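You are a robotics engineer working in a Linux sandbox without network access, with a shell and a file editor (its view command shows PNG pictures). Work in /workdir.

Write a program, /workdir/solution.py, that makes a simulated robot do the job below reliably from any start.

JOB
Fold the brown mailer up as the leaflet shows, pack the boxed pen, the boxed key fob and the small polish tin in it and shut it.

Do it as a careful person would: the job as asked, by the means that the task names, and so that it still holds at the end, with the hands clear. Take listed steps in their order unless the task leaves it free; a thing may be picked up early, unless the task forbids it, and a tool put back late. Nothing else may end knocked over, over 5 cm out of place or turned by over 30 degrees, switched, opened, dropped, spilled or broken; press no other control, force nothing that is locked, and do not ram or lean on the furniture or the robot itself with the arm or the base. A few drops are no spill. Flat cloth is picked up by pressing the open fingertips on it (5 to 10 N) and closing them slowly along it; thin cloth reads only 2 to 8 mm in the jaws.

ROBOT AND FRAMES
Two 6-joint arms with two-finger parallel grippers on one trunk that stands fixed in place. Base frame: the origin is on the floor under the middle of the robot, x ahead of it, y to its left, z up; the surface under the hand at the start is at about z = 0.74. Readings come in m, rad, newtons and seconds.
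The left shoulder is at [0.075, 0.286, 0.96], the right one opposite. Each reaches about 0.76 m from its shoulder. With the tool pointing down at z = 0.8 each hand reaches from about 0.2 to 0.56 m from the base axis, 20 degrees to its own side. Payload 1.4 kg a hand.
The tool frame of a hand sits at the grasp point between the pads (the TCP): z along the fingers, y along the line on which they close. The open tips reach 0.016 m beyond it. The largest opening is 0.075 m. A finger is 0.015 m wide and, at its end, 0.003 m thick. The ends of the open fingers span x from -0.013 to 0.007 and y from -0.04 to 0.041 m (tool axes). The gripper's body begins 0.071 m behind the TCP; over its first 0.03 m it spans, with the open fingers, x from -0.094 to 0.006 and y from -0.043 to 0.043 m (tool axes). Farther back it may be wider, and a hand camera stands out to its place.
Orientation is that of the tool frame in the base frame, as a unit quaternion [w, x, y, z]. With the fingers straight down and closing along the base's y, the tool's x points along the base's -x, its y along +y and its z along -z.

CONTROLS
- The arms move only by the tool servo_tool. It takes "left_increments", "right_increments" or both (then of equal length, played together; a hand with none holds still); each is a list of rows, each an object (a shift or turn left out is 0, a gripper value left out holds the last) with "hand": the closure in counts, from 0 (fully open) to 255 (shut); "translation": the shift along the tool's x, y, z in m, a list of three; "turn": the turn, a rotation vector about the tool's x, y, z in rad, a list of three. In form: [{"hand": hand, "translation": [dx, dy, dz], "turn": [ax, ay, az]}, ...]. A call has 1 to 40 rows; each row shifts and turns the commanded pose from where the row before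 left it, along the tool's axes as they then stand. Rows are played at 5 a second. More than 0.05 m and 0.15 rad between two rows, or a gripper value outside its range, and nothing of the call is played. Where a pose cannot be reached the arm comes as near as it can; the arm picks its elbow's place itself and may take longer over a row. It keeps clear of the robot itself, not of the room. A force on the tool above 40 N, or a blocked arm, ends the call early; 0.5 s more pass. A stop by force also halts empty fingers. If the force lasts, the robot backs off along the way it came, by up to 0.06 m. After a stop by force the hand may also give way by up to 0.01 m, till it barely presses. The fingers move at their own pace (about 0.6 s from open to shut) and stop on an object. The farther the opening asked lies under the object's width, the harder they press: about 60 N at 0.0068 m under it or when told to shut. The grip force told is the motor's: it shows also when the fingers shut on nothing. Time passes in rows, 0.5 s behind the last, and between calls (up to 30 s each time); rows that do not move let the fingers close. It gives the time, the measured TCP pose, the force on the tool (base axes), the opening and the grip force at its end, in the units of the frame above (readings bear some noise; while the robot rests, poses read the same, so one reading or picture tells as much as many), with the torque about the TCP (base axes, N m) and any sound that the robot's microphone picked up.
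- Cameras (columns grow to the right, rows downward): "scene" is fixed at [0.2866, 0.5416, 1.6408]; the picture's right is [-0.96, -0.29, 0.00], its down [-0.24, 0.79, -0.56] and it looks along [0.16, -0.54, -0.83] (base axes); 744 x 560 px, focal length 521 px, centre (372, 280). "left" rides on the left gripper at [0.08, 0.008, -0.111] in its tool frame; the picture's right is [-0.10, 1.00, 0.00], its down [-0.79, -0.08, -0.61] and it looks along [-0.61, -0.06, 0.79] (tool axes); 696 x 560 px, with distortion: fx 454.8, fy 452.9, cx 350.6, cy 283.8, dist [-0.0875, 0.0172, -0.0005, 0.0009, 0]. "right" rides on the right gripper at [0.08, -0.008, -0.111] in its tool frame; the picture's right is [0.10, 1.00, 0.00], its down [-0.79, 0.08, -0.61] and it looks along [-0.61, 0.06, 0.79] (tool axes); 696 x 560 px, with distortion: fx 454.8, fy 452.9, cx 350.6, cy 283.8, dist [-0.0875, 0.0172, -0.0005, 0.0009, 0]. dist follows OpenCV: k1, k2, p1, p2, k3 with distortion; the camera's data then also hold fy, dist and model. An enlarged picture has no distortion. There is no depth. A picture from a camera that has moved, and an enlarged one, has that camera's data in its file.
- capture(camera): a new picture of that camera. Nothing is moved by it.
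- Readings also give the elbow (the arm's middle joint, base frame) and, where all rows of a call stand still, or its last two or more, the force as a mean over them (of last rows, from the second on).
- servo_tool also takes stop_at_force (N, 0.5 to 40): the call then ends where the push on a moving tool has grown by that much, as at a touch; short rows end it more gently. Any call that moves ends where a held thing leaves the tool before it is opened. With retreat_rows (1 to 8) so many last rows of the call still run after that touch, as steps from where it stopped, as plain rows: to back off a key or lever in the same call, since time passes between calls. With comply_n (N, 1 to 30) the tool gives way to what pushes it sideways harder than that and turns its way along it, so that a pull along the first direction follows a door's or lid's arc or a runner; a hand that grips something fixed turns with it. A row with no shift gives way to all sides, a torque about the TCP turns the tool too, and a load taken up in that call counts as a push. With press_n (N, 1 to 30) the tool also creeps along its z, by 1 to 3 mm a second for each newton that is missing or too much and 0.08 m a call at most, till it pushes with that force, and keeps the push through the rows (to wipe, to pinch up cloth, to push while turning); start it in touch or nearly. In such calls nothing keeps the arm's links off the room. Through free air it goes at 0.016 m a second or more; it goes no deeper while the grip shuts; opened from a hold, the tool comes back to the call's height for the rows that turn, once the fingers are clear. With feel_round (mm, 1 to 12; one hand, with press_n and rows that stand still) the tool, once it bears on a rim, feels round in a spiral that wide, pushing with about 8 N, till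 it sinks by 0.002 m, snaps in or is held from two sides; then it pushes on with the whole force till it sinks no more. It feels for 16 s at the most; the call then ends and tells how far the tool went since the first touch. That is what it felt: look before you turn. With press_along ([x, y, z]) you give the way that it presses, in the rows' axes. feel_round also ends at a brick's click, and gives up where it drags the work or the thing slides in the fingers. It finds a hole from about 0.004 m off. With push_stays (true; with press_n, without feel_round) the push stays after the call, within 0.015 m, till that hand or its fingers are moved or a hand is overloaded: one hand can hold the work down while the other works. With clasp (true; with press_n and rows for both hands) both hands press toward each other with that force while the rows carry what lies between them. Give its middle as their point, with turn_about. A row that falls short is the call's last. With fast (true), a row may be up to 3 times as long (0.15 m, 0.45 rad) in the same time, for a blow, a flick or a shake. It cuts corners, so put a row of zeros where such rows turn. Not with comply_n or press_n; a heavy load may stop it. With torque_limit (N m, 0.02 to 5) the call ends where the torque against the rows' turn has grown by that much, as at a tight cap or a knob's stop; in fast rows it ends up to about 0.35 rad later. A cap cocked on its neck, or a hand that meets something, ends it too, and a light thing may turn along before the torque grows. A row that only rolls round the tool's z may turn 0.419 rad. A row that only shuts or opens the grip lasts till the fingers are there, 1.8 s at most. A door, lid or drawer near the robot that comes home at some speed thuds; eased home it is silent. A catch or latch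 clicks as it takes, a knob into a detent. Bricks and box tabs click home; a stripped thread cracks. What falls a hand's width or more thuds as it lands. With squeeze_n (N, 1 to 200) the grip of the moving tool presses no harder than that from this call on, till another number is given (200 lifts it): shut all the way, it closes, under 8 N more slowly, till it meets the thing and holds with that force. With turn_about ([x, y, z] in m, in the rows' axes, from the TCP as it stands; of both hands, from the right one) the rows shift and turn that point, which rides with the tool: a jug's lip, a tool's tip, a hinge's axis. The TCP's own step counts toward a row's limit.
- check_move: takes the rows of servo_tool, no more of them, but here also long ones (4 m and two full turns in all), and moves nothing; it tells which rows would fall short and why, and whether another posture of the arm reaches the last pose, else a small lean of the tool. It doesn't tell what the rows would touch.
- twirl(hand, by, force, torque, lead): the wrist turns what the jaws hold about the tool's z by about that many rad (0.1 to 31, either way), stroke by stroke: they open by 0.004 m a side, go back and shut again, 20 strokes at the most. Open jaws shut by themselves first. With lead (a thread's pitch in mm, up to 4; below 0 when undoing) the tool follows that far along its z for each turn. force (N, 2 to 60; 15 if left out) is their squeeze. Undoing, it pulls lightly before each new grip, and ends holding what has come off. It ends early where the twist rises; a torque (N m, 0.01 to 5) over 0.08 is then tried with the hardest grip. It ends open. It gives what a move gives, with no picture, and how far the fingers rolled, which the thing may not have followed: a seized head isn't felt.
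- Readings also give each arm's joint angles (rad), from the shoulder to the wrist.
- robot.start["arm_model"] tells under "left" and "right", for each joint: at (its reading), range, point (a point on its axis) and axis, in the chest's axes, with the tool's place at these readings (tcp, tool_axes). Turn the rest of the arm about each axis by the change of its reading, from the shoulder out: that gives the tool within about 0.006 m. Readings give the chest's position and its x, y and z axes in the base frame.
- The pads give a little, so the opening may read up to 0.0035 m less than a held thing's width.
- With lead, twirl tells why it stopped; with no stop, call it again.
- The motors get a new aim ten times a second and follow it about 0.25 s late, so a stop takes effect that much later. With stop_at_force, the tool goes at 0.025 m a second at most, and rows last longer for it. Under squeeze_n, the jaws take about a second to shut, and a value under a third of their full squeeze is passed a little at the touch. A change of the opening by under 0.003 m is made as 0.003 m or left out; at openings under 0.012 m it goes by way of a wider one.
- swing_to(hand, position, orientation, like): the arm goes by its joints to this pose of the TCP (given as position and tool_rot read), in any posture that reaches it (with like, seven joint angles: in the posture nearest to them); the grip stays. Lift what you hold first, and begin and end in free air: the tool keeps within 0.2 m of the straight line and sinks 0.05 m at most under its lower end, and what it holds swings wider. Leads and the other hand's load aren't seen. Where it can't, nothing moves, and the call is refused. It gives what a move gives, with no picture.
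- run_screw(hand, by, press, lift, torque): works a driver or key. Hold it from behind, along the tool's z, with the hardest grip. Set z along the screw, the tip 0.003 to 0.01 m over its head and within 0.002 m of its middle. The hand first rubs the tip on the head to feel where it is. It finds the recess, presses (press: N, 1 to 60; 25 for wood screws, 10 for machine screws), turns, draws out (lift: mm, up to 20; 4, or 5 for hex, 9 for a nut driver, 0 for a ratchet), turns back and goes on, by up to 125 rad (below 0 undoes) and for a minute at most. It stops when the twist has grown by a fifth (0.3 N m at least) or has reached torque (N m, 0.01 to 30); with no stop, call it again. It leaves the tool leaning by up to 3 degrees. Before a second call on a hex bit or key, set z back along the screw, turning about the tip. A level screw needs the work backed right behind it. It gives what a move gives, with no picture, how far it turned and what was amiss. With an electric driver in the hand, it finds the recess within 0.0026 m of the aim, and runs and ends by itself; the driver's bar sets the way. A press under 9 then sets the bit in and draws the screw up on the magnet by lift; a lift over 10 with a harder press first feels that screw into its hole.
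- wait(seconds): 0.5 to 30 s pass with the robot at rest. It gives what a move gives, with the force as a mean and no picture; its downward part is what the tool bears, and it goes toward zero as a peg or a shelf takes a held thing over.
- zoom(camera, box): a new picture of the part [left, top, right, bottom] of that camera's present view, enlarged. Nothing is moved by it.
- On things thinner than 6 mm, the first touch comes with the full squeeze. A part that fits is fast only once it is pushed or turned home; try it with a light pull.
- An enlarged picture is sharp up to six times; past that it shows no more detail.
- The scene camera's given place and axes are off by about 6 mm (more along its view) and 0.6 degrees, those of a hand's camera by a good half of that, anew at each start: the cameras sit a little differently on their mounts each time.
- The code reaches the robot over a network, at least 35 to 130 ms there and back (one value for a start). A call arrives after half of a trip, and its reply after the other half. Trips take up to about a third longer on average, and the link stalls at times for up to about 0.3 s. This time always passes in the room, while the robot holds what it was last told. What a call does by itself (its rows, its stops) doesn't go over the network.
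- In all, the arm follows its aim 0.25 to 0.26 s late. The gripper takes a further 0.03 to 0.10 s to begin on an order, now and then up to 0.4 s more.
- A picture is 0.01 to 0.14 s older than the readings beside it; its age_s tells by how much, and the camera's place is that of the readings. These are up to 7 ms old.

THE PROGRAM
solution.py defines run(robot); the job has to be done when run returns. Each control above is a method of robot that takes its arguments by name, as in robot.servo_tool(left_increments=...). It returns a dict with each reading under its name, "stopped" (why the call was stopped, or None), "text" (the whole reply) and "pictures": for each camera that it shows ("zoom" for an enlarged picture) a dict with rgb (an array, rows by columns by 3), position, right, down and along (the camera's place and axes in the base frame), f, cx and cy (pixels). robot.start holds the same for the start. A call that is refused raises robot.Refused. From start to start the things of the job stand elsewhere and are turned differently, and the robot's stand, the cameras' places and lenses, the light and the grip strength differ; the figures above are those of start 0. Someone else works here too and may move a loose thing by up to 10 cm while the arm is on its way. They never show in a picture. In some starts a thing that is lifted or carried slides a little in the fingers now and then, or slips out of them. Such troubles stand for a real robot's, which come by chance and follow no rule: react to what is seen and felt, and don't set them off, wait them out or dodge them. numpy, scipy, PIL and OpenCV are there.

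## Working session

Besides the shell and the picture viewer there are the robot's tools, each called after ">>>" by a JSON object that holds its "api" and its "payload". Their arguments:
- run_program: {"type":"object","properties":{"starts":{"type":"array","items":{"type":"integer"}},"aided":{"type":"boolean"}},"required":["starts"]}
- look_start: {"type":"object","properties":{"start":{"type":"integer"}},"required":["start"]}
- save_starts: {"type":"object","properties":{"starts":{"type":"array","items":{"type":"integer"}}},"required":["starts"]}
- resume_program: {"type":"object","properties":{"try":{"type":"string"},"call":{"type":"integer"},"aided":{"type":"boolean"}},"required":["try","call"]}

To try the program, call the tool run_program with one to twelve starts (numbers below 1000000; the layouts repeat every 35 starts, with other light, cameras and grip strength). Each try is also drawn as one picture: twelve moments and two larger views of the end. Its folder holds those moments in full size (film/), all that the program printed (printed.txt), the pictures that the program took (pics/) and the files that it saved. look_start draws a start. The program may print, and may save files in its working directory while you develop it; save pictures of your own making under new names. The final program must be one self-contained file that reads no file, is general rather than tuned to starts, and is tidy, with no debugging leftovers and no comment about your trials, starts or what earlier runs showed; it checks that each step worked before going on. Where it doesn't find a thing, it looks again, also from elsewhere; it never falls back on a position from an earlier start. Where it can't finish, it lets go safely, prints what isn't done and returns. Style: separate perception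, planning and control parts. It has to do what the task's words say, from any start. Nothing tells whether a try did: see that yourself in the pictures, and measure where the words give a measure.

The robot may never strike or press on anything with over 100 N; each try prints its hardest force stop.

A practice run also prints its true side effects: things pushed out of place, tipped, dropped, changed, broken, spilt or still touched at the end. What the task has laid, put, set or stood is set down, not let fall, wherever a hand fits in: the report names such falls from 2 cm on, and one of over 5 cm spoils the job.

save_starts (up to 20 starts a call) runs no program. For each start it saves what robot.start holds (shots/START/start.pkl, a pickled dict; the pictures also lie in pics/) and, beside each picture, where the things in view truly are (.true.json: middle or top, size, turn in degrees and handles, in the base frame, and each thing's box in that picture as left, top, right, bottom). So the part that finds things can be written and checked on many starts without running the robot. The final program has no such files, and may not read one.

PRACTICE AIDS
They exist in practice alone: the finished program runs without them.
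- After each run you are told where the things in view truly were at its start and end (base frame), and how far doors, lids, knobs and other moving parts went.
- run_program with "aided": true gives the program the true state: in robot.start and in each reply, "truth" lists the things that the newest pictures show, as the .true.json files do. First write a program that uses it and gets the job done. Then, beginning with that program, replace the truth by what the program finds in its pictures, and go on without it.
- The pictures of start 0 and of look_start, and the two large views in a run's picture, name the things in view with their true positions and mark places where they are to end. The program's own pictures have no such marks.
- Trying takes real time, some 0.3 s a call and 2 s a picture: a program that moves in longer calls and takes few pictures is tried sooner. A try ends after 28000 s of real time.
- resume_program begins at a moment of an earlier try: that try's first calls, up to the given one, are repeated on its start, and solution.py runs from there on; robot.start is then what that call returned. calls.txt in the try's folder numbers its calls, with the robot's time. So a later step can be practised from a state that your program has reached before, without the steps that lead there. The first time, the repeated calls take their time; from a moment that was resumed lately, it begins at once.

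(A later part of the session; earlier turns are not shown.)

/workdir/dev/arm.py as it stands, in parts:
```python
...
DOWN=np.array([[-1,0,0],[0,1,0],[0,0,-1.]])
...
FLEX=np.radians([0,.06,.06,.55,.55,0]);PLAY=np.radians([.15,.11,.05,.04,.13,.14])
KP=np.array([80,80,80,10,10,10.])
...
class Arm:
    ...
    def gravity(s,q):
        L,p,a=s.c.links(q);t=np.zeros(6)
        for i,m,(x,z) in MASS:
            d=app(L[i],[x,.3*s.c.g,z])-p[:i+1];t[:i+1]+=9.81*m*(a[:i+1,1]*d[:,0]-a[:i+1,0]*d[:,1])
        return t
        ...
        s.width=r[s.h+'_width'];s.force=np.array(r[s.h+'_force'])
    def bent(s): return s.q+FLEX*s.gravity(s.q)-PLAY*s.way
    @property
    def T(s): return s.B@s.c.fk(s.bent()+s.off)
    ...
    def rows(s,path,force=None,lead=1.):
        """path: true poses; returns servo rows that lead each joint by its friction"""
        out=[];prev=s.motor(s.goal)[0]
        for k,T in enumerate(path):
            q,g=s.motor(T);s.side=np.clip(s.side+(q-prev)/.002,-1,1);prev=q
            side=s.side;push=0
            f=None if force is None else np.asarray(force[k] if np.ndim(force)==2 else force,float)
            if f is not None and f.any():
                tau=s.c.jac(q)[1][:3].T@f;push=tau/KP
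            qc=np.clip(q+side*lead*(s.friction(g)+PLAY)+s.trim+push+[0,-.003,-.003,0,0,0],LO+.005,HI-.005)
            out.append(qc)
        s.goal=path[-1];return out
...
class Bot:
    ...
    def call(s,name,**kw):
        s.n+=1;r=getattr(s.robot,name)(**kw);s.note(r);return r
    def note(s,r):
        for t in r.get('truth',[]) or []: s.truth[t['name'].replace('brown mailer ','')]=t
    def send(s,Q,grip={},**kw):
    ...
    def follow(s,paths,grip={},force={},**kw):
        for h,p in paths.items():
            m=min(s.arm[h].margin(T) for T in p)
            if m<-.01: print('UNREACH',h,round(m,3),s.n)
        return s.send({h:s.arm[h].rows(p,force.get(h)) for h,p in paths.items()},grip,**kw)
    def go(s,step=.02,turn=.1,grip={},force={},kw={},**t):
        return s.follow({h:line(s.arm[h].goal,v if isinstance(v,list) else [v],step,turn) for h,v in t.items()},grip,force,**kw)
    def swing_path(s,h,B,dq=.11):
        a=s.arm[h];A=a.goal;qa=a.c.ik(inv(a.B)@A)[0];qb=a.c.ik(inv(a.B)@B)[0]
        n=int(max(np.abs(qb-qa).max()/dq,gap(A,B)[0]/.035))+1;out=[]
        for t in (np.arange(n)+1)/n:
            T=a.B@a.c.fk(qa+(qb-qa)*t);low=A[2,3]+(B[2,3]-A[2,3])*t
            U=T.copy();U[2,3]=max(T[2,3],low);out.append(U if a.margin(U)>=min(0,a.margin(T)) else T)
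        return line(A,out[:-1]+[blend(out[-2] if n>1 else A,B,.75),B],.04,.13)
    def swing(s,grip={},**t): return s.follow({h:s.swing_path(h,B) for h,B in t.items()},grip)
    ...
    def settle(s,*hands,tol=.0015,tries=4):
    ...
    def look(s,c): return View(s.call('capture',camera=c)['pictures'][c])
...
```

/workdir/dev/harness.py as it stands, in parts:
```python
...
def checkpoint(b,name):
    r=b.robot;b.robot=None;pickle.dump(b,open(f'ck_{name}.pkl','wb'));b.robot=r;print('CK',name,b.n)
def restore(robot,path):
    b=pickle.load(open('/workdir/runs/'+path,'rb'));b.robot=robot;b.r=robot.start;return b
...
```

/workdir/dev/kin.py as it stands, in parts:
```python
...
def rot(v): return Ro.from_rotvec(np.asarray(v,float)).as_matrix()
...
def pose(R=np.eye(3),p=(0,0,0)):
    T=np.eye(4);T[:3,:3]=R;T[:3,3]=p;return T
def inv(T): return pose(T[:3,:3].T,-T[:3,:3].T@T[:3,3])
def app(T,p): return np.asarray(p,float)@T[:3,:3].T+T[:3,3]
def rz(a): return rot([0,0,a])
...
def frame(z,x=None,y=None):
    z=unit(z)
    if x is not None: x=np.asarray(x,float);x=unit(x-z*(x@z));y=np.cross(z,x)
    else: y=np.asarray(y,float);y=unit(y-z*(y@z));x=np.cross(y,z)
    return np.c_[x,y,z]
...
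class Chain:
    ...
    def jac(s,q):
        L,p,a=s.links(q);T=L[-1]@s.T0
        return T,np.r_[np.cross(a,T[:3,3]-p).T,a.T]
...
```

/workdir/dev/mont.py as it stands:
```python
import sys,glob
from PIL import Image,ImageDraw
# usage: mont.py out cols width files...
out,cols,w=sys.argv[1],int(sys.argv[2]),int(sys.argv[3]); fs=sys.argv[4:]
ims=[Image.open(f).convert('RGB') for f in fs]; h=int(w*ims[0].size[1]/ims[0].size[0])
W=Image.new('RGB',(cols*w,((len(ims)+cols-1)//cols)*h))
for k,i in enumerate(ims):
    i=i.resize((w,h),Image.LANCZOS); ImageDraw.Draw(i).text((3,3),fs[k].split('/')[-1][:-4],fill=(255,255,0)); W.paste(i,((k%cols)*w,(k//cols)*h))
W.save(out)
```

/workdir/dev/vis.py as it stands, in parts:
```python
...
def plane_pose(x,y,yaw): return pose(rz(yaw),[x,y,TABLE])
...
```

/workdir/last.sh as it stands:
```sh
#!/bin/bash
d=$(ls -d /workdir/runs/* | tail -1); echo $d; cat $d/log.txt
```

```bash
cd /workdir; python3 - <<'E'
s=open('dev/arm.py').read()
s=s.replace("def bent(s): return s.q+FLEX*s.gravity(s.q)-PLAY*s.way","tau=0.;load=np.zeros(3)\n    def bent(s): return s.q+FLEX*(s.gravity(s.q)-s.tau)-PLAY*s.way")
s=s.replace("""            side=s.side;push=0
            f=None if force is None else np.asarray(force[k] if np.ndim(force)==2 else force,float)
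            if f is not None and f.any():
                tau=s.c.jac(q)[1][:3].T@f;push=tau/KP
""","""            side=s.side
            f=np.zeros(3) if force is None else np.asarray(force[k] if np.ndim(force)==2 else force,float)
            s.load=f;s.tau=s.c.jac(q)[1][:3].T@f;push=s.tau*(1/KP+FLEX)
""")
s=s.replace("    def swing_path(","""    def ramp(s,**f):
        return s.follow({h:[s.arm[h].goal]*4 for h in f},force={h:np.linspace(s.arm[h].load,np.asarray(v,float),5)[1:] for h,v in f.items()})
    def swing_path(""")
s+='''
TIP=np.array([[x,y,z] for x,z in((.0055,.015),(-.005,.015)) for y in(0,.0025)])
def tip_pts(width,side=(1,-1)): return np.concatenate([(TIP+[0,width/2,0])*[1,g,1] for g in side])
def foot(R,width=0,side=(1,-1)):
    """tool-frame point under the fingertip that touches a level surface first"""
    P=tip_pts(width,side);c=P.mean(0);return c+R[2]*((P-c)@R[2]).min()
'''
open('dev/arm.py','w').write(s)
E
cat > solution.py <<'E'
import sys,pickle; sys.path.insert(0,'/workdir/dev')
from arm import *; from harness import *
@quiet
def run(robot):
    b=restore(robot,'013_start5/ck_cal.pkl');M=b.M
    a=b.arm['left']
    b.swing(left=pose(rz(.35)@DOWN,[.36,.3,.86]),grip={'left':0})
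    def tip(R,p,o): return M@pose(R,p)@pose(p=-np.array(o))
    def rep(tag,pic=True):
        if pic: b.look('left')
        print(tag,b.n,app(inv(M)@a.T,o)*1e3,a.force,[b.truth.get(k,{}).get('now') for k in('left back ear','left lid wing','back wall','lid','tuck flap')],b.truth['brown mailer']['centre'],b.truth['brown mailer']['tilt'])
    def hold(R,u,v):
        o=foot(R)
        b.swing(right=tip(R,[u,v,.04],o),grip={'right':255});b.go(right=[tip(R,[u,v,.009],o)],step=.01);b.go(right=[tip(R,[u,v,.002],o)],step=.003);b.ramp(right=[0,0,-7])
    def unhold():
        b.ramp(right=[0,0,0]);b.go(right=pose(p=[0,0,.04])@b.arm['right'].goal,step=.01)
    hold(frame([.5,.4,-.75],x=[-1,-1,0]),.2,-.06)
    F=lambda *f:{'left':M[:3,:3]@np.array(f,float)}
    u=.2
    Rl=frame([0,-np.sin(.8),-np.cos(.8)],x=[-1,0,0]);o=foot(Rl,.075,(1,))
    b.swing(left=tip(Rl,[u,.175,.05],o))
    b.go(left=tip(Rl,[u,.165,.006],o),step=.01); b.settle('left')
    b.go(left=tip(Rl,[u,.165,-.001],o),step=.003);b.ramp(left=[0,0,-2]); rep('down',0)
    b.go(left=tip(Rl,[u,.152,-.001],o),step=.003,force=F(0,0,-2));b.ramp(**F(0,-3,-2)); rep('in')
    b.go(left=tip(Rl,[u,.152,.010],o),step=.002,force=F(0,-3,0)); rep('up')
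    b.go(left=tip(Rl,[u,.135,.003],o),step=.003); rep('under')
    unhold();hold(frame([-.0,.6,-.8],x=[0,-1,0]),0,-.06)
    checkpoint(b,'u')
    for an in (5,12,20,30,45):
        an=np.radians(an); r=u-.0614
        b.go(left=tip(Rl,[.0614+r*np.cos(an),.12,r*np.sin(an)],o),step=.006); rep('lift')
    b.go(left=tip(Rl,[.17,.2,.1],o),step=.008); rep('away')
    checkpoint(b,'w')
    b.call('wait',seconds=30); rep('wait')
E
```

```text
(no output)
```

>>> {"api": "resume_program", "payload": {"try": "013_start5", "call": 20, "aided": true}}

```text
start 5: the program ran to its end; ended at 121 s after 36 calls; force stops 0; side effects: mb box is still touched; picture: runs/021_start5/film.png
truly, at the start (base frame, m): brown mailer middle [0.372, 0.098, 0.741], turned -78.0 degrees; boxed pen middle [0.541, -0.26, 0.766], turned -114.0 degrees; brown mailer inside top [0.376, 0.099, 0.743], turned -78.0 degrees; boxed key fob middle [0.529, -0.336, 0.766], turned -114.0 degrees; small polish tin middle [0.413, -0.277, 0.766], turned -114.0 degrees; brown mailer front wall middle [0.278, 0.078, 0.741], turned to 0.0 degrees (shut 90.0, open 0.0); brown mailer right front ear middle [0.306, -0.047, 0.741], turned to -0.0 degrees (shut 90.0, open 0.0); brown mailer left front ear middle [0.251, 0.202, 0.741], turned to -0.0 degrees (shut 90.0, open 0.0); brown mailer right outer wall middle [0.402, -0.037, 0.741], turned to 0.0 degrees (shut 90.0, open 0.0); brown mailer right wall top middle [0.41, -0.075, 0.741], turned to 0.0 degrees (shut 90.0, open 0.0); brown mailer left outer wall middle [0.342, 0.234, 0.741], turned to 0.0 degrees (shut 90.0, open 0.0); brown mailer back wall middle [0.467, 0.119, 0.741], turned to -0.0 degrees (shut 90.0, open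 0.0); brown mailer right inner wall middle [0.418, -0.113, 0.741], turned to 0.0 degrees (shut 90.0, open 0.0); brown mailer left wall top middle [0.334, 0.272, 0.741], turned to 0.0 degrees (shut 90.0, open 0.0); brown mailer right back ear middle [0.493, -0.006, 0.741], turned to 0.0 degrees (shut 90.0, open 0.0); brown mailer left back ear middle [0.438, 0.243, 0.741], turned to 0.0 degrees (shut 90.0, open 0.0)
truly, at the end (base frame, m): brown mailer middle [0.372, 0.099, 0.741], turned -78.0 degrees; boxed pen middle [0.541, -0.26, 0.766], turned -114.0 degrees; brown mailer inside top [0.376, 0.1, 0.743], turned -78.0 degrees; boxed key fob middle [0.529, -0.336, 0.766], turned -114.0 degrees; small polish tin middle [0.413, -0.277, 0.766], turned -114.0 degrees; brown mailer right outer wall middle [0.402, -0.037, 0.741], turned to 0.0 degrees (shut 90.0, open 0.0); brown mailer right wall top middle [0.411, -0.075, 0.741], turned to -0.0 degrees (shut 90.0, open 0.0); brown mailer right front ear middle [0.307, -0.047, 0.742], turned to 0.0 degrees (shut 90.0, open 0.0); brown mailer right back ear middle [0.493, -0.005, 0.742], turned to 0.0 degrees (shut 90.0, open 0.0); brown mailer front wall middle [0.278, 0.078, 0.741], turned to 0.0 degrees (shut 90.0, open 0.0); brown mailer back wall middle [0.467, 0.12, 0.741], turned to 0.0 degrees (shut 90.0, open 0.0); brown mailer right inner wall middle [0.419, -0.112, 0.741], turned to -0.0 degrees (shut 90.0, open 0.0); brown mailer left lid wing middle [0.535, 0.256, 0.742], turned to 0.0 degrees (shut 90.0, open 0.0); brown mailer left back ear middle [0.438, 0.244, 0.742], turned to 0.0 degrees (shut 90.0, open 0.0); brown mailer right lid wing middle [0.586, 0.024, 0.742], turned to 0.0 degrees (shut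 90.0, open 0.0); brown mailer lid middle [0.56, 0.14, 0.741], turned to -0.0 degrees (shut 90.0, open 0.0)
truly, parts that move: brown mailer front wall turns from 90 (shut) to 0 (open) degrees: 0 at the start, 0 to 0 on the way, 0 at the end; brown mailer right front ear turns from 90 (shut) to 0 (open) degrees: -0 at the start, -0 to -0 on the way, 0 at the end; brown mailer left front ear turns from 90 (shut) to 0 (open) degrees: -0 at the start, -0 to -0 on the way, -0 at the end; brown mailer right outer wall turns from 90 (shut) to 0 (open) degrees: 0 at the start, 0 to 0 on the way, 0 at the end; brown mailer right wall top turns from 90 (shut) to 0 (open) degrees: 0 at the start, 0 to 0 on the way, -0 at the end; brown mailer left outer wall turns from 90 (shut) to 0 (open) degrees: 0 at the start, 0 to 0 on the way, 0 at the end; brown mailer back wall turns from 90 (shut) to 0 (open) degrees: -0 at the start, -0 to -0 on the way, 0 at the end; brown mailer right inner wall turns from 90 (shut) to 0 (open) degrees: 0 at the start, 0 to 0 on the way, -0 at the end
```

```bash
cd /workdir; ./last.sh; python3 dev/mont.py pics/m.png 5 320 $(ls $(ls -d runs/* | tail -1)/pics/*left.png | tail -10)
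```

```text
/workdir/runs/021_start5
down 29 [199.1 165.   -2.5] [0.1 1.5 5.2] [-0.0, 0.0, -0.0, 0.0, 0.0] [0.372, 0.098, 0.742] 0
in 32 [199.9 154.3  -2.8] [ 2.3  3.8 -0.5] [-0.0, 0.0, -0.0, 0.0, 0.0] [0.372, 0.098, 0.742] 0
up 34 [195.2 137.3  11.1] [-0.3  1.1 -1.7] [-0.0, 0.0, -0.0, 0.0, 0.0] [0.372, 0.098, 0.742] 0
under 36 [198.2 130.8   4.2] [2.4 1.4 1.1] [-0.0, 0.0, -0.0, 0.0, 0.0] [0.372, 0.098, 0.742] 0
CK u 42
lift 44 [197.1 117.9   9.9] [ 7.8  2.2 -2.5] [0.0, 0.0, -0.0, 0.0, 0.0] [0.373, 0.099, 0.741] 0
lift 46 [194.5 118.5  26.8] [ 7.6  2.8 -2.1] [0.0, 0.0, -0.0, 0.0, 0.0] [0.373, 0.099, 0.741] 0
lift 48 [189.5 118.6  44.6] [ 8.   2.  -1.1] [0.0, 0.0, -0.0, 0.0, 0.0] [0.373, 0.099, 0.741] 0
lift 50 [179.8 119.3  66.2] [ 8.5  2.9 -0.4] [0.0, 0.0, -0.0, -0.0, 0.0] [0.373, 0.099, 0.741] 0
lift 52 [159.5 119.8  95.6] [ 6.8  1.8 -1.7] [0.0, 0.0, -0.0, -0.0, 0.0] [0.373, 0.099, 0.741] 0
away 54 [171.4 200.5 102.6] [-7.4 -3.4 -0.7] [0.0, 0.0, -0.0, -0.0, 0.0] [0.373, 0.099, 0.741] 0
CK w 54
wait 56 [171.4 200.5 102.6] [-7.4 -3.4 -0.7] [0.0, 0.0, 0.0, -0.0, 0.0] [0.372, 0.099, 0.741] 0
```

View /workdir/pics/m.png

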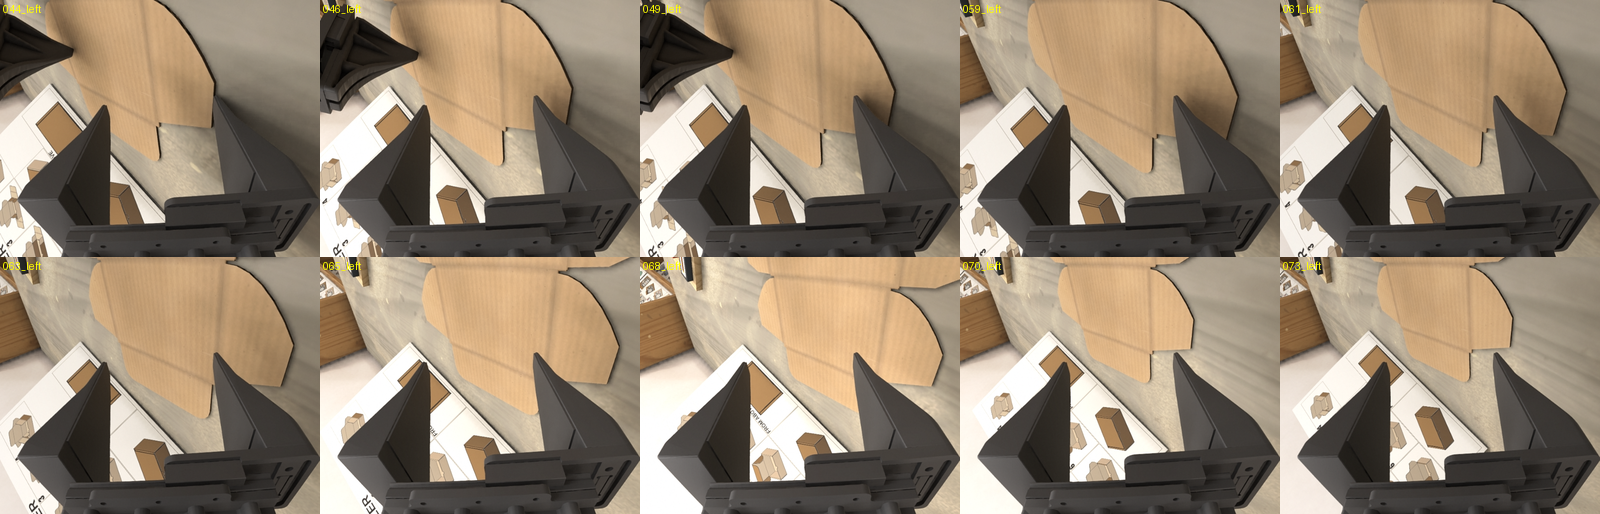

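```bash
cd /workdir; cat > solution.py <<'E'
import sys,pickle; sys.path.insert(0,'/workdir/dev')
from arm import *; from harness import *
@quiet
def run(robot):
    b=restore(robot,'013_start5/ck_cal.pkl');M=b.M
    a=b.arm['left']
    b.swing(left=pose(rz(.35)@DOWN,[.36,.3,.86]),grip={'left':0})
    def tip(R,p,o): return M@pose(R,p)@pose(p=-np.array(o))
    def rep(tag,pic=True):
        if pic: b.look('left')
        print(tag,app(inv(M)@a.T,o)*1e3,[b.truth.get(k,{}).get('now') for k in('left lid wing','back wall')],end=' | ')
    def hold(R,u,v):
        o=foot(R)
        b.swing(right=tip(R,[u,v,.04],o),grip={'right':255});b.go(right=[tip(R,[u,v,.009],o)],step=.01);b.go(right=[tip(R,[u,v,.002],o)],step=.003);b.ramp(right=[0,0,-7])
    hold(frame([.5,.4,-.75],x=[-1,-1,0]),.2,-.06)
    F=lambda *f:{'left':M[:3,:3]@np.array(f,float)}
    u=.2
    for tilt,f in [(0,2),(0,4),(12,2),(12,4),(25,2),(25,4),(35,2),(-1,2),(-1,4)]:
        t=np.radians(tilt)
        if tilt>=0: Rl=frame([0,-np.sin(t),-np.cos(t)],x=[-1,0,0]);o=foot(Rl,.075,(1,));g=0
        else: Rl=frame([0.1,-.1,-1],x=[0,-1,0]);o=foot(Rl,0)+[.005,0,0];g=255
        print('\n',tilt,f,end=' ')
        b.swing(left=tip(Rl,[u,.165,.025],o),grip={'left':g})
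        b.go(left=tip(Rl,[u,.163,.005],o),step=.01); b.settle('left')
        b.go(left=tip(Rl,[u,.163,-.002],o),step=.003);b.ramp(left=[0,0,-2]); rep('down',0)
        b.go(left=tip(Rl,[u,.153,-.002],o),step=.003,force=F(0,0,-2));b.ramp(**F(0,-f,-1)); rep('in',0)
        b.go(left=tip(Rl,[u,.153,.004],o),step=.002,force=F(0,-f,0)); rep('up')
        b.go(left=tip(Rl,[u,.152,.011],o),step=.002,force=F(0,-f,0)); rep('up')
        b.go(left=tip(Rl,[u,.17,.012],o),step=.01);print(b.truth['brown mailer']['centre'],end='')
E
```

```text
(no output)
```

>>> {"api": "resume_program", "payload": {"try": "013_start5", "call": 20, "aided": true}}

```text
start 5: the program ran to its end; ended at 180 s after 119 calls; force stops 0; side effects: mb box lid is still touched; picture: runs/022_start5/film.png
truly, at the start (base frame, m): brown mailer middle [0.372, 0.098, 0.741], turned -78.0 degrees; boxed pen middle [0.541, -0.26, 0.766], turned -114.0 degrees; brown mailer inside top [0.376, 0.099, 0.743], turned -78.0 degrees; boxed key fob middle [0.529, -0.336, 0.766], turned -114.0 degrees; small polish tin middle [0.413, -0.277, 0.766], turned -114.0 degrees; brown mailer front wall middle [0.278, 0.078, 0.741], turned to 0.0 degrees (shut 90.0, open 0.0); brown mailer right front ear middle [0.306, -0.047, 0.741], turned to -0.0 degrees (shut 90.0, open 0.0); brown mailer left front ear middle [0.251, 0.202, 0.741], turned to -0.0 degrees (shut 90.0, open 0.0); brown mailer right outer wall middle [0.402, -0.037, 0.741], turned to 0.0 degrees (shut 90.0, open 0.0); brown mailer right wall top middle [0.41, -0.075, 0.741], turned to 0.0 degrees (shut 90.0, open 0.0); brown mailer left outer wall middle [0.342, 0.234, 0.741], turned to 0.0 degrees (shut 90.0,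 open 0.0); brown mailer back wall middle [0.467, 0.119, 0.741], turned to -0.0 degrees (shut 90.0, open 0.0); brown mailer right inner wall middle [0.418, -0.113, 0.741], turned to 0.0 degrees (shut 90.0, open 0.0); brown mailer left wall top middle [0.334, 0.272, 0.741], turned to 0.0 degrees (shut 90.0, open 0.0); brown mailer right back ear middle [0.493, -0.006, 0.741], turned to 0.0 degrees (shut 90.0, open 0.0); brown mailer left back ear middle [0.438, 0.243, 0.741], turned to 0.0 degrees (shut 90.0, open 0.0)
truly, at the end (base frame, m): brown mailer middle [0.372, 0.098, 0.742], turned -78.0 degrees; boxed pen middle [0.541, -0.26, 0.766], turned -114.0 degrees; brown mailer inside top [0.376, 0.099, 0.743], turned -78.0 degrees; boxed key fob middle [0.529, -0.336, 0.766], turned -114.0 degrees; brown mailer right lid wing middle [0.586, 0.023, 0.742], turned to 0.0 degrees (shut 90.0, open 0.0); brown mailer left lid wing middle [0.535, 0.255, 0.742], turned to 0.7 degrees (shut 90.0, open 0.0); brown mailer lid middle [0.56, 0.139, 0.741], turned to 0.0 degrees (shut 90.0, open 0.0); brown mailer back wall middle [0.467, 0.119, 0.742], turned to -0.0 degrees (shut 90.0, open 0.0); brown mailer right back ear middle [0.493, -0.006, 0.742], turned to 0.0 degrees (shut 90.0, open 0.0); brown mailer tuck flap middle [0.65, 0.159, 0.742], turned to 0.1 degrees (shut 90.0, open 0.0); brown mailer left back ear middle [0.439, 0.243, 0.742], turned to 0.1 degrees (shut 90.0, open 0.0); brown mailer left wall top middle [0.334, 0.272, 0.742], turned to -0.0 degrees (shut 90.0, open 0.0); brown mailer left inner wall middle [0.326, 0.309, 0.742], turned to -0.0 degrees (shut 90.0, open 0.0); brown mailer left outer wall middle [0.343, 0.234, 0.742], turned to -0.0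 degrees (shut 90.0, open 0.0); brown mailer right outer wall middle [0.402, -0.038, 0.742], turned to 0.0 degrees (shut 90.0, open 0.0); brown mailer right wall top middle [0.41, -0.076, 0.742], turned to -0.0 degrees (shut 90.0, open 0.0)
truly, parts that move: brown mailer front wall turns from 90 (shut) to 0 (open) degrees: 0 at the start, 0 to 0 on the way, 0 at the end; brown mailer right front ear turns from 90 (shut) to 0 (open) degrees: -0 at the start, -0 to -0 on the way, -0 at the end; brown mailer left front ear turns from 90 (shut) to 0 (open) degrees: -0 at the start, -0 to -0 on the way, -0 at the end; brown mailer right outer wall turns from 90 (shut) to 0 (open) degrees: 0 at the start, 0 to 0 on the way, 0 at the end; brown mailer right wall top turns from 90 (shut) to 0 (open) degrees: 0 at the start, 0 to 0 on the way, -0 at the end; brown mailer left outer wall turns from 90 (shut) to 0 (open) degrees: 0 at the start, 0 to 0 on the way, -0 at the end; brown mailer back wall turns from 90 (shut) to 0 (open) degrees: -0 at the start, -0 to -0 on the way, -0 at the end; brown mailer right inner wall turns from 90 (shut) to 0 (open) degrees: 0 at the start, 0 to 0 on the way, 0 at the end
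```

```bash
cd /workdir; ./last.sh
```

```text
/workdir/runs/022_start5

 0 2 UNREACH left -0.233 25
UNREACH left -0.153 26
UNREACH left -0.087 30
UNREACH left -0.071 31
down [204.7 161.8   4.8] [0.2, -0.0] | UNREACH left -0.258 32
UNREACH left -0.258 33
in [206.5 152.6   6.7] [0.2, -0.0] | UNREACH left -0.262 34
up [209.5 142.   28.9] [0.2, -0.0] | UNREACH left -0.271 36
up [209.8 141.8  35.6] [0.2, -0.0] | UNREACH left -0.172 38
[0.372, 0.098, 0.742]
 0 4 UNREACH left -0.233 39
UNREACH left -0.153 40
UNREACH left -0.087 45
UNREACH left -0.071 46
down [195.1 165.7  -1.6] [0.2, -0.0] | UNREACH left -0.258 47
UNREACH left -0.258 48
in [209.5 151.3  16.8] [0.2, -0.0] | UNREACH left -0.262 49
up [205.6 128.2  20.5] [0.0, -0.0] | UNREACH left -0.271 51
up [208.5 126.9  24.4] [0.0, -0.0] | UNREACH left -0.172 53
[0.372, 0.098, 0.742]
 12 2 down [200.9 162.2  -1.5] [0.0, -0.0] | in [199.8 153.9  -1.5] [-0.0, -0.0] | up [200.6 154.    1.1] [1.5, -0.0] | up [200.9 153.8   6.1] [5.9, -0.0] | [0.372, 0.098, 0.742]
 12 4 down [199.5 162.4  -2.8] [0.4, -0.0] | in [199.5 154.6  -1.5] [0.4, -0.0] | up [200.2 154.4   2.7] [3.4, -0.0] | up [199.3 154.    7.1] [11.0, -0.0] | [0.372, 0.098, 0.742]
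 25 2 down [200.7 162.7  -1.5] [0.0, -0.0] | in [202.5 154.4  -1.9] [-0.0, -0.0] | up [202.1 154.5  -0.9] [1.5, -0.0] | up [198.7 143.    8.7] [0.9, -0.0] | [0.372, 0.098, 0.742]
 25 4 down [201.1 164.1  -1.5] [0.9, -0.0] | in [204.  155.   -1.9] [0.8, -0.0] | up [204.8 155.    2.3] [3.9, -0.0] | up [203.9 154.9   5.3] [8.1, -0.0] | [0.372, 0.098, 0.742]
 35 2 down [200.1 165.3  -2.2] [0.2, -0.0] | in [199.2 163.1  -3. ] [0.2, -0.0] | up [198.2 150.6   2.1] [0.9, -0.0] | up [198.2 144.1   9.5] [0.9, -0.0] | [0.372, 0.098, 0.742]
 -1 2 down [201.2 164.2  -1. ] [0.9, -0.0] | in [202.  154.9  -1.3] [0.8, -0.0] | up [201.1 155.1   0.1] [0.8, -0.0] | up [201.  146.8   7.8] [0.8, -0.0] | [0.372, 0.098, 0.742]
 -1 4 down [201.  163.5  -0.8] [0.8, -0.0] | in [202.2 154.9  -1.8] [0.8, -0.0] | up [201.4 154.7  -0.4] [0.8, -0.0] | up [200.1 134.9  11.8] [0.7, -0.0] | [0.372, 0.098, 0.742]
```

```bash
cd /workdir; cat > dev/exp.py <<'E'
from arm import *; from harness import *
class X:
    def __init__(s,b,names): s.b=b;s.names=names
    @property
    def M(s): return s.b.M
    def tip(s,R,p,o): return s.M@pose(R,p)@pose(p=-np.array(o))
    def F(s,h,*f): return {h:s.M[:3,:3]@np.array(f,float)}
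    def rep(s,tag,h='left',o=(0,0,.015),cam=None):
        b=s.b
        if cam!=0: b.look(cam or h)
        print(tag,b.n,app(inv(s.M)@b.arm[h].T,o)*1e3,[b.truth.get(k,{}).get('now') for k in s.names],b.truth['brown mailer']['centre'],b.truth['brown mailer']['yaw'],b.truth['brown mailer']['tilt'],b.r.get('sound') or '')
    def hold(s,h,R,u,v,z=.003,f=7):
        o=foot(R);b=s.b
        b.swing(**{h:s.tip(R,[u,v,z+.04],o)},grip={h:255});b.go(**{h:s.tip(R,[u,v,z+.006],o)},step=.01);b.go(**{h:s.tip(R,[u,v,z-.001],o)},step=.003);b.ramp(**{h:[0,0,-f]})
    def unhold(s,h):
        b=s.b;b.ramp(**{h:[0,0,0]});b.go(**{h:pose(p=[0,0,.04])@b.arm[h].goal},step=.01)
    def scoop(s,h,hinge,d,r,xdir,top=42,lean=0,f=4):
        """hinge point (u,v), d outward unit (u,v), r panel length"""
        b=s.b;d=np.r_[d,0.];Z=np.array([0,0,1.]);ax=np.cross(d,Z);hp=np.r_[hinge,.0015];t=np.radians(12)
        R=frame(-d*np.sin(t)-Z*np.cos(t),x=xdir);R=R@rot([0,lean,0]);side=int(np.sign(R[:,1]@d));o=foot(R,.075,(side,));o[1]=side*.0375
        P=lambda rr,z:hp+d*rr+Z*(z-.0015)
        b.swing(**{h:s.tip(R,P(r+.012,.03),o)},grip={h:0})
        b.go(**{h:s.tip(R,P(r+.01,.005),o)},step=.01);b.settle(h)
        b.go(**{h:s.tip(R,P(r+.01,-.002),o)},step=.003);b.ramp(**{h:[0,0,-2]})
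        b.go(**{h:s.tip(R,P(r,-.002),o)},step=.003,force=s.F(h,0,0,-2));b.ramp(**s.F(h,*(-d*f-Z)));s.rep('in',h,o,0)
        for A in (np.arange(1,16,2),np.arange(18,top+1,3)):
            path=[];Fs=[]
            for a in np.radians(A):
                Q=rot(ax*a);path.append(s.tip(rot(ax*a*.8)@R,hp+Q@(d*r-Z*.002),o));Fs.append(s.M[:3,:3]@Q@(-d*f))
            b.follow({h:path},force={h:np.array(Fs)});s.rep('up',h,o)
        b.go(**{h:s.tip(rot(ax*a*.8)@R,hp+Q@(d*(r+.02)),o)},step=.01);s.rep('off',h,o)
E
cat > solution.py <<'E'
import sys,pickle; sys.path.insert(0,'/workdir/dev')
from exp import *
@quiet
def run(robot):
    b=restore(robot,'013_start5/ck_cal.pkl');x=X(b,('left lid wing','back wall','lid','tuck flap'));tip=x.tip
    b.swing(left=pose(rz(.35)@DOWN,[.36,.3,.86]),grip={'left':0})
    x.hold('right',frame([.5,.4,-.75],x=[-1,-1,0]),.2,-.06)
    u=.2
    x.scoop('left',(u,.0924),(0,1),.0611,[-1,0,0],lean=-.2)
    x.unhold('right');x.hold('right',frame([-.0,.6,-.8],x=[0,-1,0]),0,-.06)
    checkpoint(b,'u')
    Rl=frame([0,-np.sin(.9),-np.cos(.9)],x=[-1,0,0]);o=foot(Rl,.075,(1,))
    b.swing(left=tip(Rl,[u,.175,.04],o));b.go(left=[tip(Rl,[u,.17,.001],o),tip(Rl,[u,.135,.001],o)],step=.006);x.rep('under',o=o)
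    for an in (5,12,20,30,45):
        an=np.radians(an); r=u-.0614
        b.go(left=tip(Rl,[.0614+r*np.cos(an),.12,r*np.sin(an)],o),step=.006); x.rep('lift',o=o)
    b.go(left=tip(Rl,[.17,.2,.1],o),step=.008); x.rep('away')
    checkpoint(b,'w')
    b.call('wait',seconds=30); x.rep('wait')
E
```

```text
(no output)
```

>>> {"api": "resume_program", "payload": {"try": "013_start5", "call": 20, "aided": true}}

```text
start 5: the program ran to its end; ended at 130 s after 43 calls; force stops 0; side effects: mb box is still touched; picture: runs/023_start5/film.png
truly, at the start (base frame, m): brown mailer middle [0.372, 0.098, 0.741], turned -78.0 degrees; boxed pen middle [0.541, -0.26, 0.766], turned -114.0 degrees; brown mailer inside top [0.376, 0.099, 0.743], turned -78.0 degrees; boxed key fob middle [0.529, -0.336, 0.766], turned -114.0 degrees; small polish tin middle [0.413, -0.277, 0.766], turned -114.0 degrees; brown mailer front wall middle [0.278, 0.078, 0.741], turned to 0.0 degrees (shut 90.0, open 0.0); brown mailer right front ear middle [0.306, -0.047, 0.741], turned to -0.0 degrees (shut 90.0, open 0.0); brown mailer left front ear middle [0.251, 0.202, 0.741], turned to -0.0 degrees (shut 90.0, open 0.0); brown mailer right outer wall middle [0.402, -0.037, 0.741], turned to 0.0 degrees (shut 90.0, open 0.0); brown mailer right wall top middle [0.41, -0.075, 0.741], turned to 0.0 degrees (shut 90.0, open 0.0); brown mailer left outer wall middle [0.342, 0.234, 0.741], turned to 0.0 degrees (shut 90.0, open 0.0); brown mailer back wall middle [0.467, 0.119, 0.741], turned to -0.0 degrees (shut 90.0, open 0.0); brown mailer right inner wall middle [0.418, -0.113, 0.741], turned to 0.0 degrees (shut 90.0, open 0.0); brown mailer left wall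 top middle [0.334, 0.272, 0.741], turned to 0.0 degrees (shut 90.0, open 0.0); brown mailer right back ear middle [0.493, -0.006, 0.741], turned to 0.0 degrees (shut 90.0, open 0.0); brown mailer left back ear middle [0.438, 0.243, 0.741], turned to 0.0 degrees (shut 90.0, open 0.0)
truly, at the end (base frame, m): brown mailer middle [0.372, 0.1, 0.741], turned -77.0 degrees; boxed pen middle [0.541, -0.26, 0.766], turned -114.0 degrees; brown mailer inside top [0.375, 0.101, 0.743], turned -77.0 degrees; boxed key fob middle [0.529, -0.336, 0.766], turned -114.0 degrees; small polish tin middle [0.413, -0.277, 0.766], turned -114.0 degrees; brown mailer right outer wall middle [0.403, -0.035, 0.742], turned to 0.5 degrees (shut 90.0, open 0.0); brown mailer right wall top middle [0.412, -0.073, 0.742], turned to -0.0 degrees (shut 90.0, open 0.0); brown mailer right front ear middle [0.307, -0.046, 0.742], turned to 0.6 degrees (shut 90.0, open 0.0); brown mailer right back ear middle [0.493, -0.003, 0.745], turned to 0.0 degrees (shut 90.0, open 0.0); brown mailer front wall middle [0.277, 0.079, 0.742], turned to 0.0 degrees (shut 90.0, open 0.0); brown mailer back wall middle [0.466, 0.122, 0.745], turned to 5.9 degrees (shut 90.0, open 0.0); brown mailer left lid wing middle [0.532, 0.258, 0.76], turned to 16.5 degrees (shut 90.0, open 0.0); brown mailer right inner wall middle [0.42, -0.11, 0.743], turned to -0.0 degrees (shut 90.0, open 0.0); brown mailer left back ear middle [0.436, 0.246, 0.745], turned to 0.0 degrees (shut 90.0, open 0.0); brown mailer right lid wing middle [0.586, 0.028, 0.753], turned to 0.0 degrees (shut 90.0, open 0.0); brown mailer lid middle [0.559, 0.143, 0.753], turned to -2.1 degrees (shut 90.0, open 0.0)
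truly, parts that move: brown mailer front wall turns from 90 (shut) to 0 (open) degrees: 0 at the start, 0 to 0 on the way, 0 at the end; brown mailer right front ear turns from 90 (shut) to 0 (open) degrees: -0 at the start, -0 to 0.6 on the way, 0.6 at the end; brown mailer left front ear turns from 90 (shut) to 0 (open) degrees: -0 at the start, -0 to -0 on the way, -0 at the end; brown mailer right outer wall turns from 90 (shut) to 0 (open) degrees: 0 at the start, 0 to 0.6 on the way, 0.5 at the end; brown mailer right wall top turns from 90 (shut) to 0 (open) degrees: 0 at the start, 0 to 0 on the way, -0 at the end; brown mailer left outer wall turns from 90 (shut) to 0 (open) degrees: 0 at the start, 0 to 0 on the way, 0 at the end; brown mailer back wall turns from 90 (shut) to 0 (open) degrees: -0 at the start, -0 to 29.4 on the way, 5.9 at the end; brown mailer right inner wall turns from 90 (shut) to 0 (open) degrees: 0 at the start, 0 to 0 on the way, -0 at the end
```

```bash
cd /workdir; ./last.sh; python3 dev/mont.py pics/m.png 5 320 $(ls $(ls -d runs/* | tail -1)/pics/*left.png | tail -11|head -10)
```

```text
/workdir/runs/023_start5
in 34 [197.3 153.9  -0.9] [-0.0, -0.0, 0.0, 0.0] [0.372, 0.098, 0.742] -78.0 0 
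up 36 [197.8 151.5  11.9] [11.2, -0.0, 0.0, 0.0] [0.372, 0.098, 0.742] -78.0 0 
up 38 [194.5 135.9  30.9] [11.8, -0.0, 0.0, 0.0] [0.373, 0.099, 0.742] -78.0 0 
off 40 [198.  153.6  46.7] [11.8, -0.0, 0.0, 0.0] [0.373, 0.099, 0.742] -78.0 0 
CK u 46
under 49 [199.1 138.5  -1.7] [13.6, 0.0, -0.0, 0.0] [0.373, 0.099, 0.741] -78.0 0 
lift 51 [197.3 124.9   3.7] [25.9, 0.5, -0.0, 0.0] [0.374, 0.099, 0.741] -78.0 0 
lift 53 [193.2 122.8  19.6] [30.3, 5.1, 1.6, 0.0] [0.374, 0.099, 0.741] -78.0 0 
lift 55 [187.7 121.8  36. ] [34.4, 9.6, 3.2, 0.0] [0.374, 0.099, 0.741] -78.0 0 
lift 57 [178.4 122.2  55.3] [37.2, 16.0, 5.7, 0.0] [0.373, 0.1, 0.742] -78.0 0 
lift 59 [162.2 124.3  83.7] [37.7, 29.4, 5.7, 0.0] [0.373, 0.1, 0.743] -77.0 1 
away 61 [171.4 178.2 132.2] [16.5, 5.9, -2.1, 0.0] [0.372, 0.1, 0.741] -77.0 0 
CK w 61
wait 63 [171.4 178.2 132.2] [16.5, 5.9, -2.1, 0.0] [0.372, 0.1, 0.741] -77.0 0 
```

View /workdir/pics/m.png

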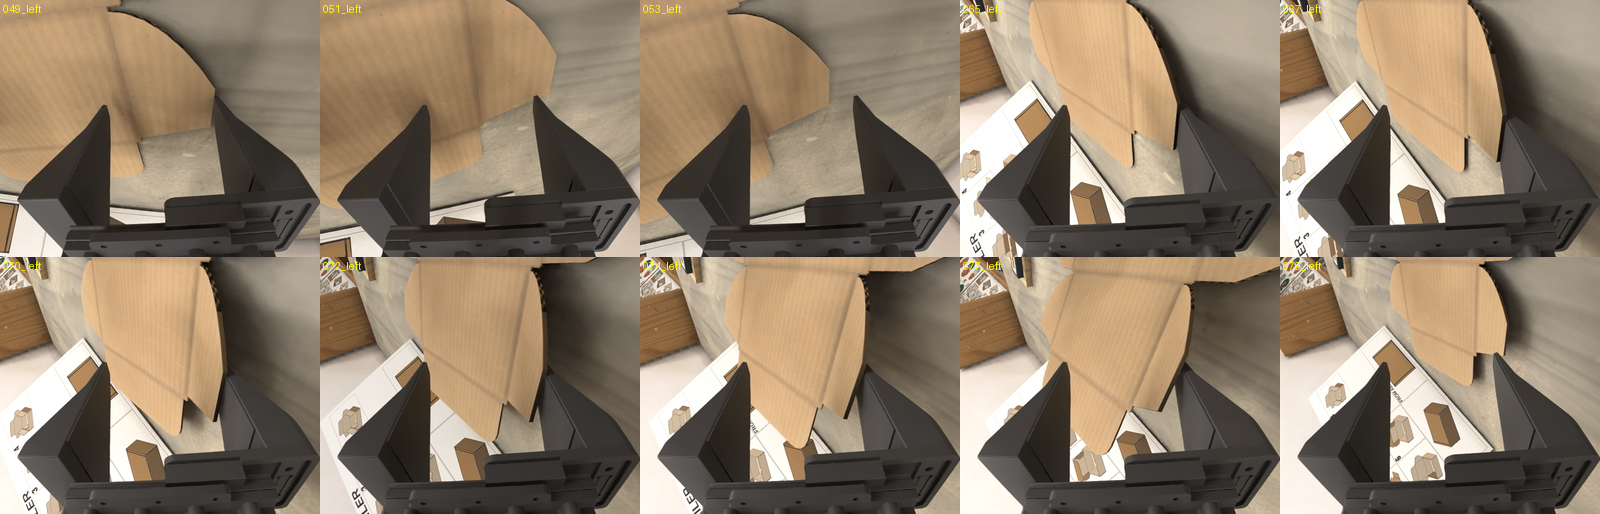

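View /workdir/pics/leaf.png

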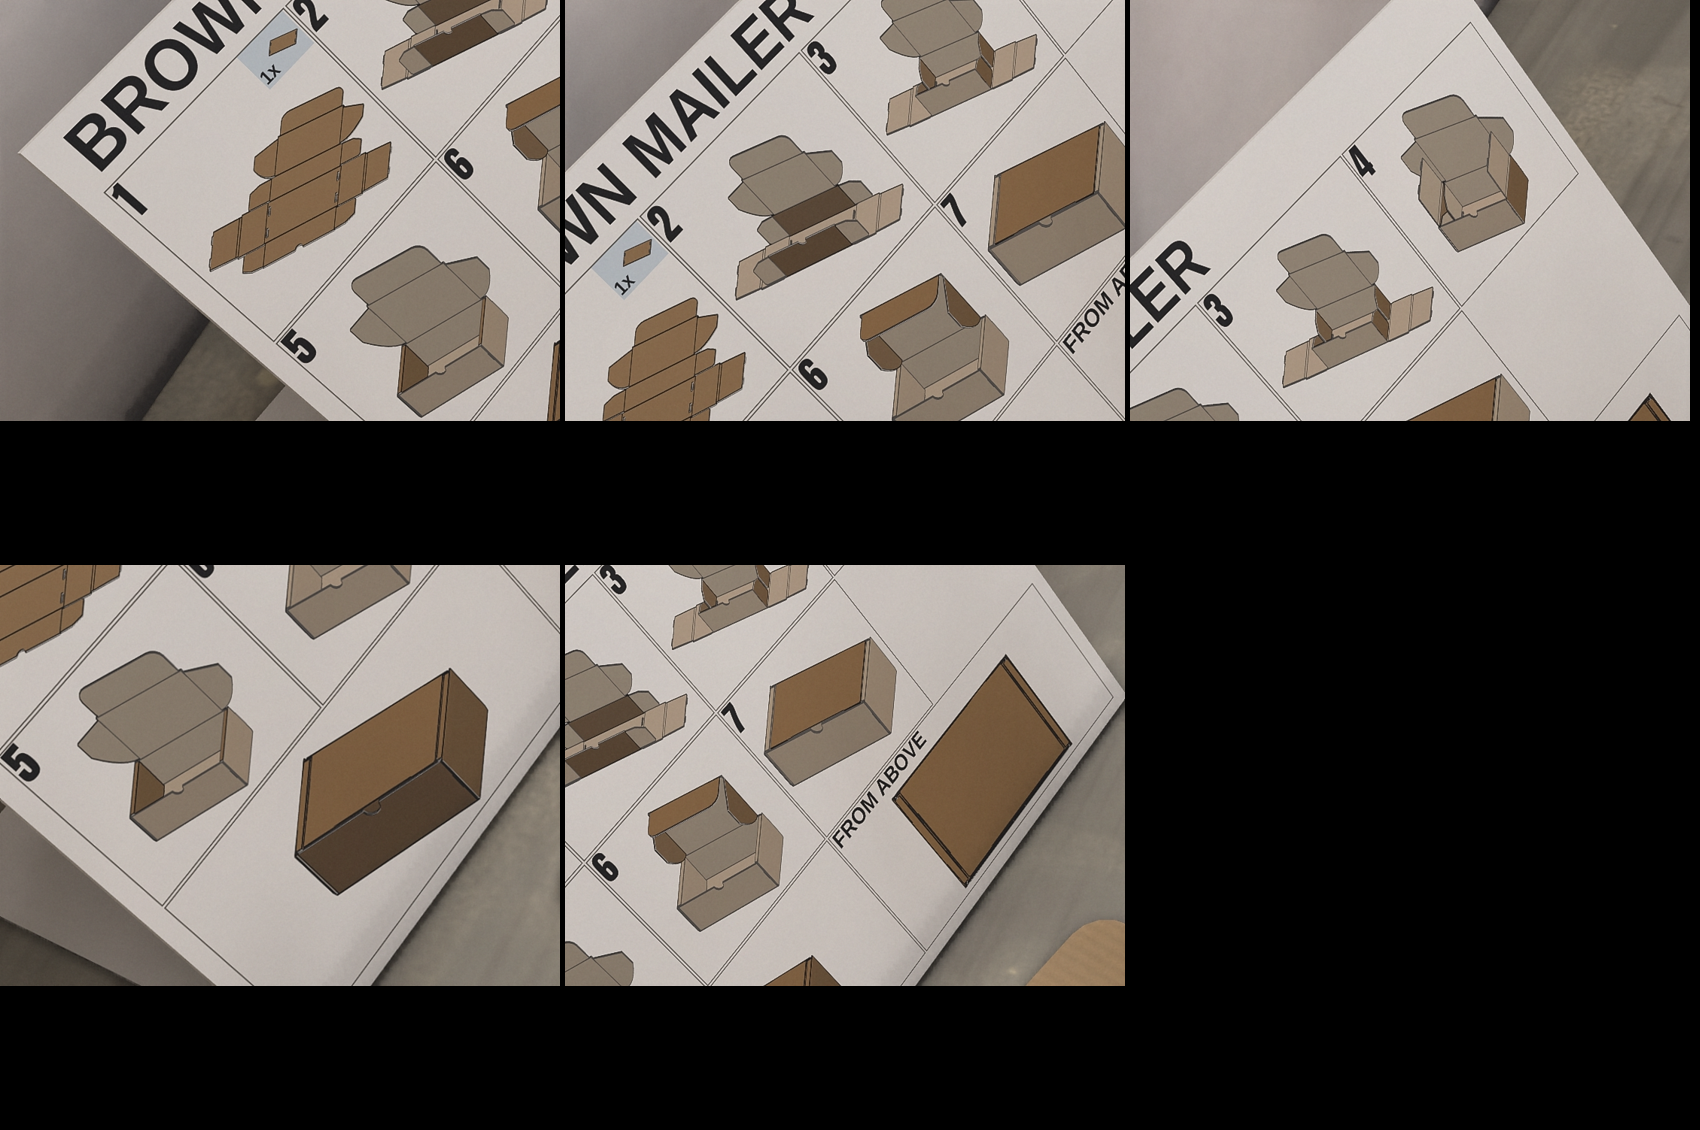

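```bash
cd /workdir; cat > solution.py <<'E'
import sys,pickle; sys.path.insert(0,'/workdir/dev')
from exp import *
@quiet
def run(robot):
    b=restore(robot,'023_start5/ck_w.pkl');x=X(b,('left lid wing','back wall','lid','tuck flap','left back ear'));tip=x.tip
    b.M=plane_pose(.372,.100,np.radians(13))
    x.unhold('right');x.hold('right',frame([.6,.35,-.75],x=[0,-1,0]),-.01,-.02,f=9)
    Rl=frame([.2,-.75,-.6],x=[-1,0,0]);o=foot(Rl)
    b.swing(left=tip(Rl,[.2,.19,.04],o),grip={'left':255});b.go(left=[tip(Rl,[.2,.18,.008],o),tip(Rl,[.2,.125,.008],o)],step=.006);x.rep('under',o=o)
    P=lambda an,r=.135,v=.112:tip(Rl,[.0614+r*np.cos(np.radians(an)),v,r*np.sin(np.radians(an))],o)
    a0=4
    for an in (40,70,95,115,130):
        b.go(left=[P(a) for a in np.arange(a0,an+1,3)],step=.008);a0=an; x.rep('lift',o=o,cam='scene')
    b.go(left=[P(a) for a in np.arange(a0,70,-5)]+[P(70,v=.2)],step=.012); x.rep('away',cam='scene')
    b.go(left=[tip(Rl,[.03,.2,.06],o),tip(Rl,[.03,.145,.045],o)],step=.012)
    for u in (.07,.085,.1):
        b.go(left=tip(Rl,[u,.14,.045],o),step=.005); x.rep('back',o=o,cam='scene')
    b.go(left=tip(Rl,[.05,.2,.06],o),step=.012);x.rep('off',cam='scene')
    checkpoint(b,'w')
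E
```

```text
(no output)
```

>>> {"api": "resume_program", "payload": {"try": "023_start5", "call": 61, "aided": true}}

```text
start 5: the program ran to its end; ended at 144 s after 30 calls; force stops 0; side effects: mb box is still touched; picture: runs/024_start5/film.png
truly, at the start (base frame, m): brown mailer middle [0.372, 0.098, 0.741], turned -78.0 degrees; boxed pen middle [0.541, -0.26, 0.766], turned -114.0 degrees; brown mailer inside top [0.376, 0.099, 0.743], turned -78.0 degrees; boxed key fob middle [0.529, -0.336, 0.766], turned -114.0 degrees; small polish tin middle [0.413, -0.277, 0.766], turned -114.0 degrees; brown mailer front wall middle [0.278, 0.078, 0.741], turned to 0.0 degrees (shut 90.0, open 0.0); brown mailer right front ear middle [0.306, -0.047, 0.741], turned to -0.0 degrees (shut 90.0, open 0.0); brown mailer left front ear middle [0.251, 0.202, 0.741], turned to -0.0 degrees (shut 90.0, open 0.0); brown mailer right outer wall middle [0.402, -0.037, 0.741], turned to 0.0 degrees (shut 90.0, open 0.0); brown mailer right wall top middle [0.41, -0.075, 0.741], turned to 0.0 degrees (shut 90.0, open 0.0); brown mailer left outer wall middle [0.342, 0.234, 0.741], turned to 0.0 degrees (shut 90.0, open 0.0); brown mailer back wall middle [0.467, 0.119, 0.741], turned to -0.0 degrees (shut 90.0, open 0.0); brown mailer right inner wall middle [0.418, -0.113, 0.741], turned to 0.0 degrees (shut 90.0, open 0.0); brown mailer left wall top middle [0.334, 0.272, 0.741], turned to 0.0 degrees (shut 90.0, open 0.0); brown mailer right back ear middle [0.493, -0.006, 0.741], turned to 0.0 degrees (shut 90.0, open 0.0); brown mailer left back ear middle [0.438, 0.243, 0.741], turned to 0.0 degrees (shut 90.0, open 0.0)
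truly, at the end (base frame, m): brown mailer middle [0.373, 0.1, 0.741], turned -78.0 degrees; boxed pen middle [0.541, -0.26, 0.766], turned -114.0 degrees; brown mailer inside top [0.377, 0.101, 0.743], turned -78.0 degrees; boxed key fob middle [0.529, -0.336, 0.766], turned -114.0 degrees; small polish tin middle [0.413, -0.277, 0.766], turned -114.0 degrees; brown mailer left inner wall middle [0.33, 0.312, 0.742], turned to -0.0 degrees (shut 90.0, open 0.0); brown mailer front wall middle [0.279, 0.08, 0.742], turned to 0.0 degrees (shut 90.0, open 0.0); brown mailer left wall top middle [0.337, 0.274, 0.741], turned to 0.0 degrees (shut 90.0, open 0.0); brown mailer left outer wall middle [0.345, 0.236, 0.741], turned to -0.0 degrees (shut 90.0, open 0.0); brown mailer right outer wall middle [0.401, -0.036, 0.742], turned to 0.1 degrees (shut 90.0, open 0.0); brown mailer back wall middle [0.468, 0.12, 0.745], turned to 5.6 degrees (shut 90.0, open 0.0); brown mailer left back ear middle [0.441, 0.244, 0.745], turned to 0.0 degrees (shut 90.0, open 0.0); brown mailer right front ear middle [0.305, -0.044, 0.742], turned to 0.6 degrees (shut 90.0, open 0.0); brown mailer right back ear middle [0.493, -0.006, 0.745], turned to 0.0 degrees (shut 90.0, open 0.0); brown mailer right wall top middle [0.409, -0.074, 0.742], turned to -0.0 degrees (shut 90.0, open 0.0); brown mailer left front ear middle [0.254, 0.206, 0.742], turned to 0.0 degrees (shut 90.0, open 0.0)
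truly, parts that move: brown mailer front wall turns from 90 (shut) to 0 (open) degrees: 0 at the start, 0 to 0 on the way, 0 at the end; brown mailer right front ear turns from 90 (shut) to 0 (open) degrees: -0 at the start, -0 to 0.6 on the way, 0.6 at the end; brown mailer left front ear turns from 90 (shut) to 0 (open) degrees: -0 at the start, -0 to -0 on the way, 0 at the end; brown mailer right outer wall turns from 90 (shut) to 0 (open) degrees: 0 at the start, 0 to 0.6 on the way, 0.1 at the end; brown mailer right wall top turns from 90 (shut) to 0 (open) degrees: 0 at the start, 0 to 0 on the way, -0 at the end; brown mailer left outer wall turns from 90 (shut) to 0 (open) degrees: 0 at the start, 0 to 0.2 on the way, -0 at the end; brown mailer back wall turns from 90 (shut) to 0 (open) degrees: -0 at the start, -0 to 29.4 on the way, 5.6 at the end; brown mailer right inner wall turns from 90 (shut) to 0 (open) degrees: 0 at the start, 0 to 0 on the way, -0 at the end
```

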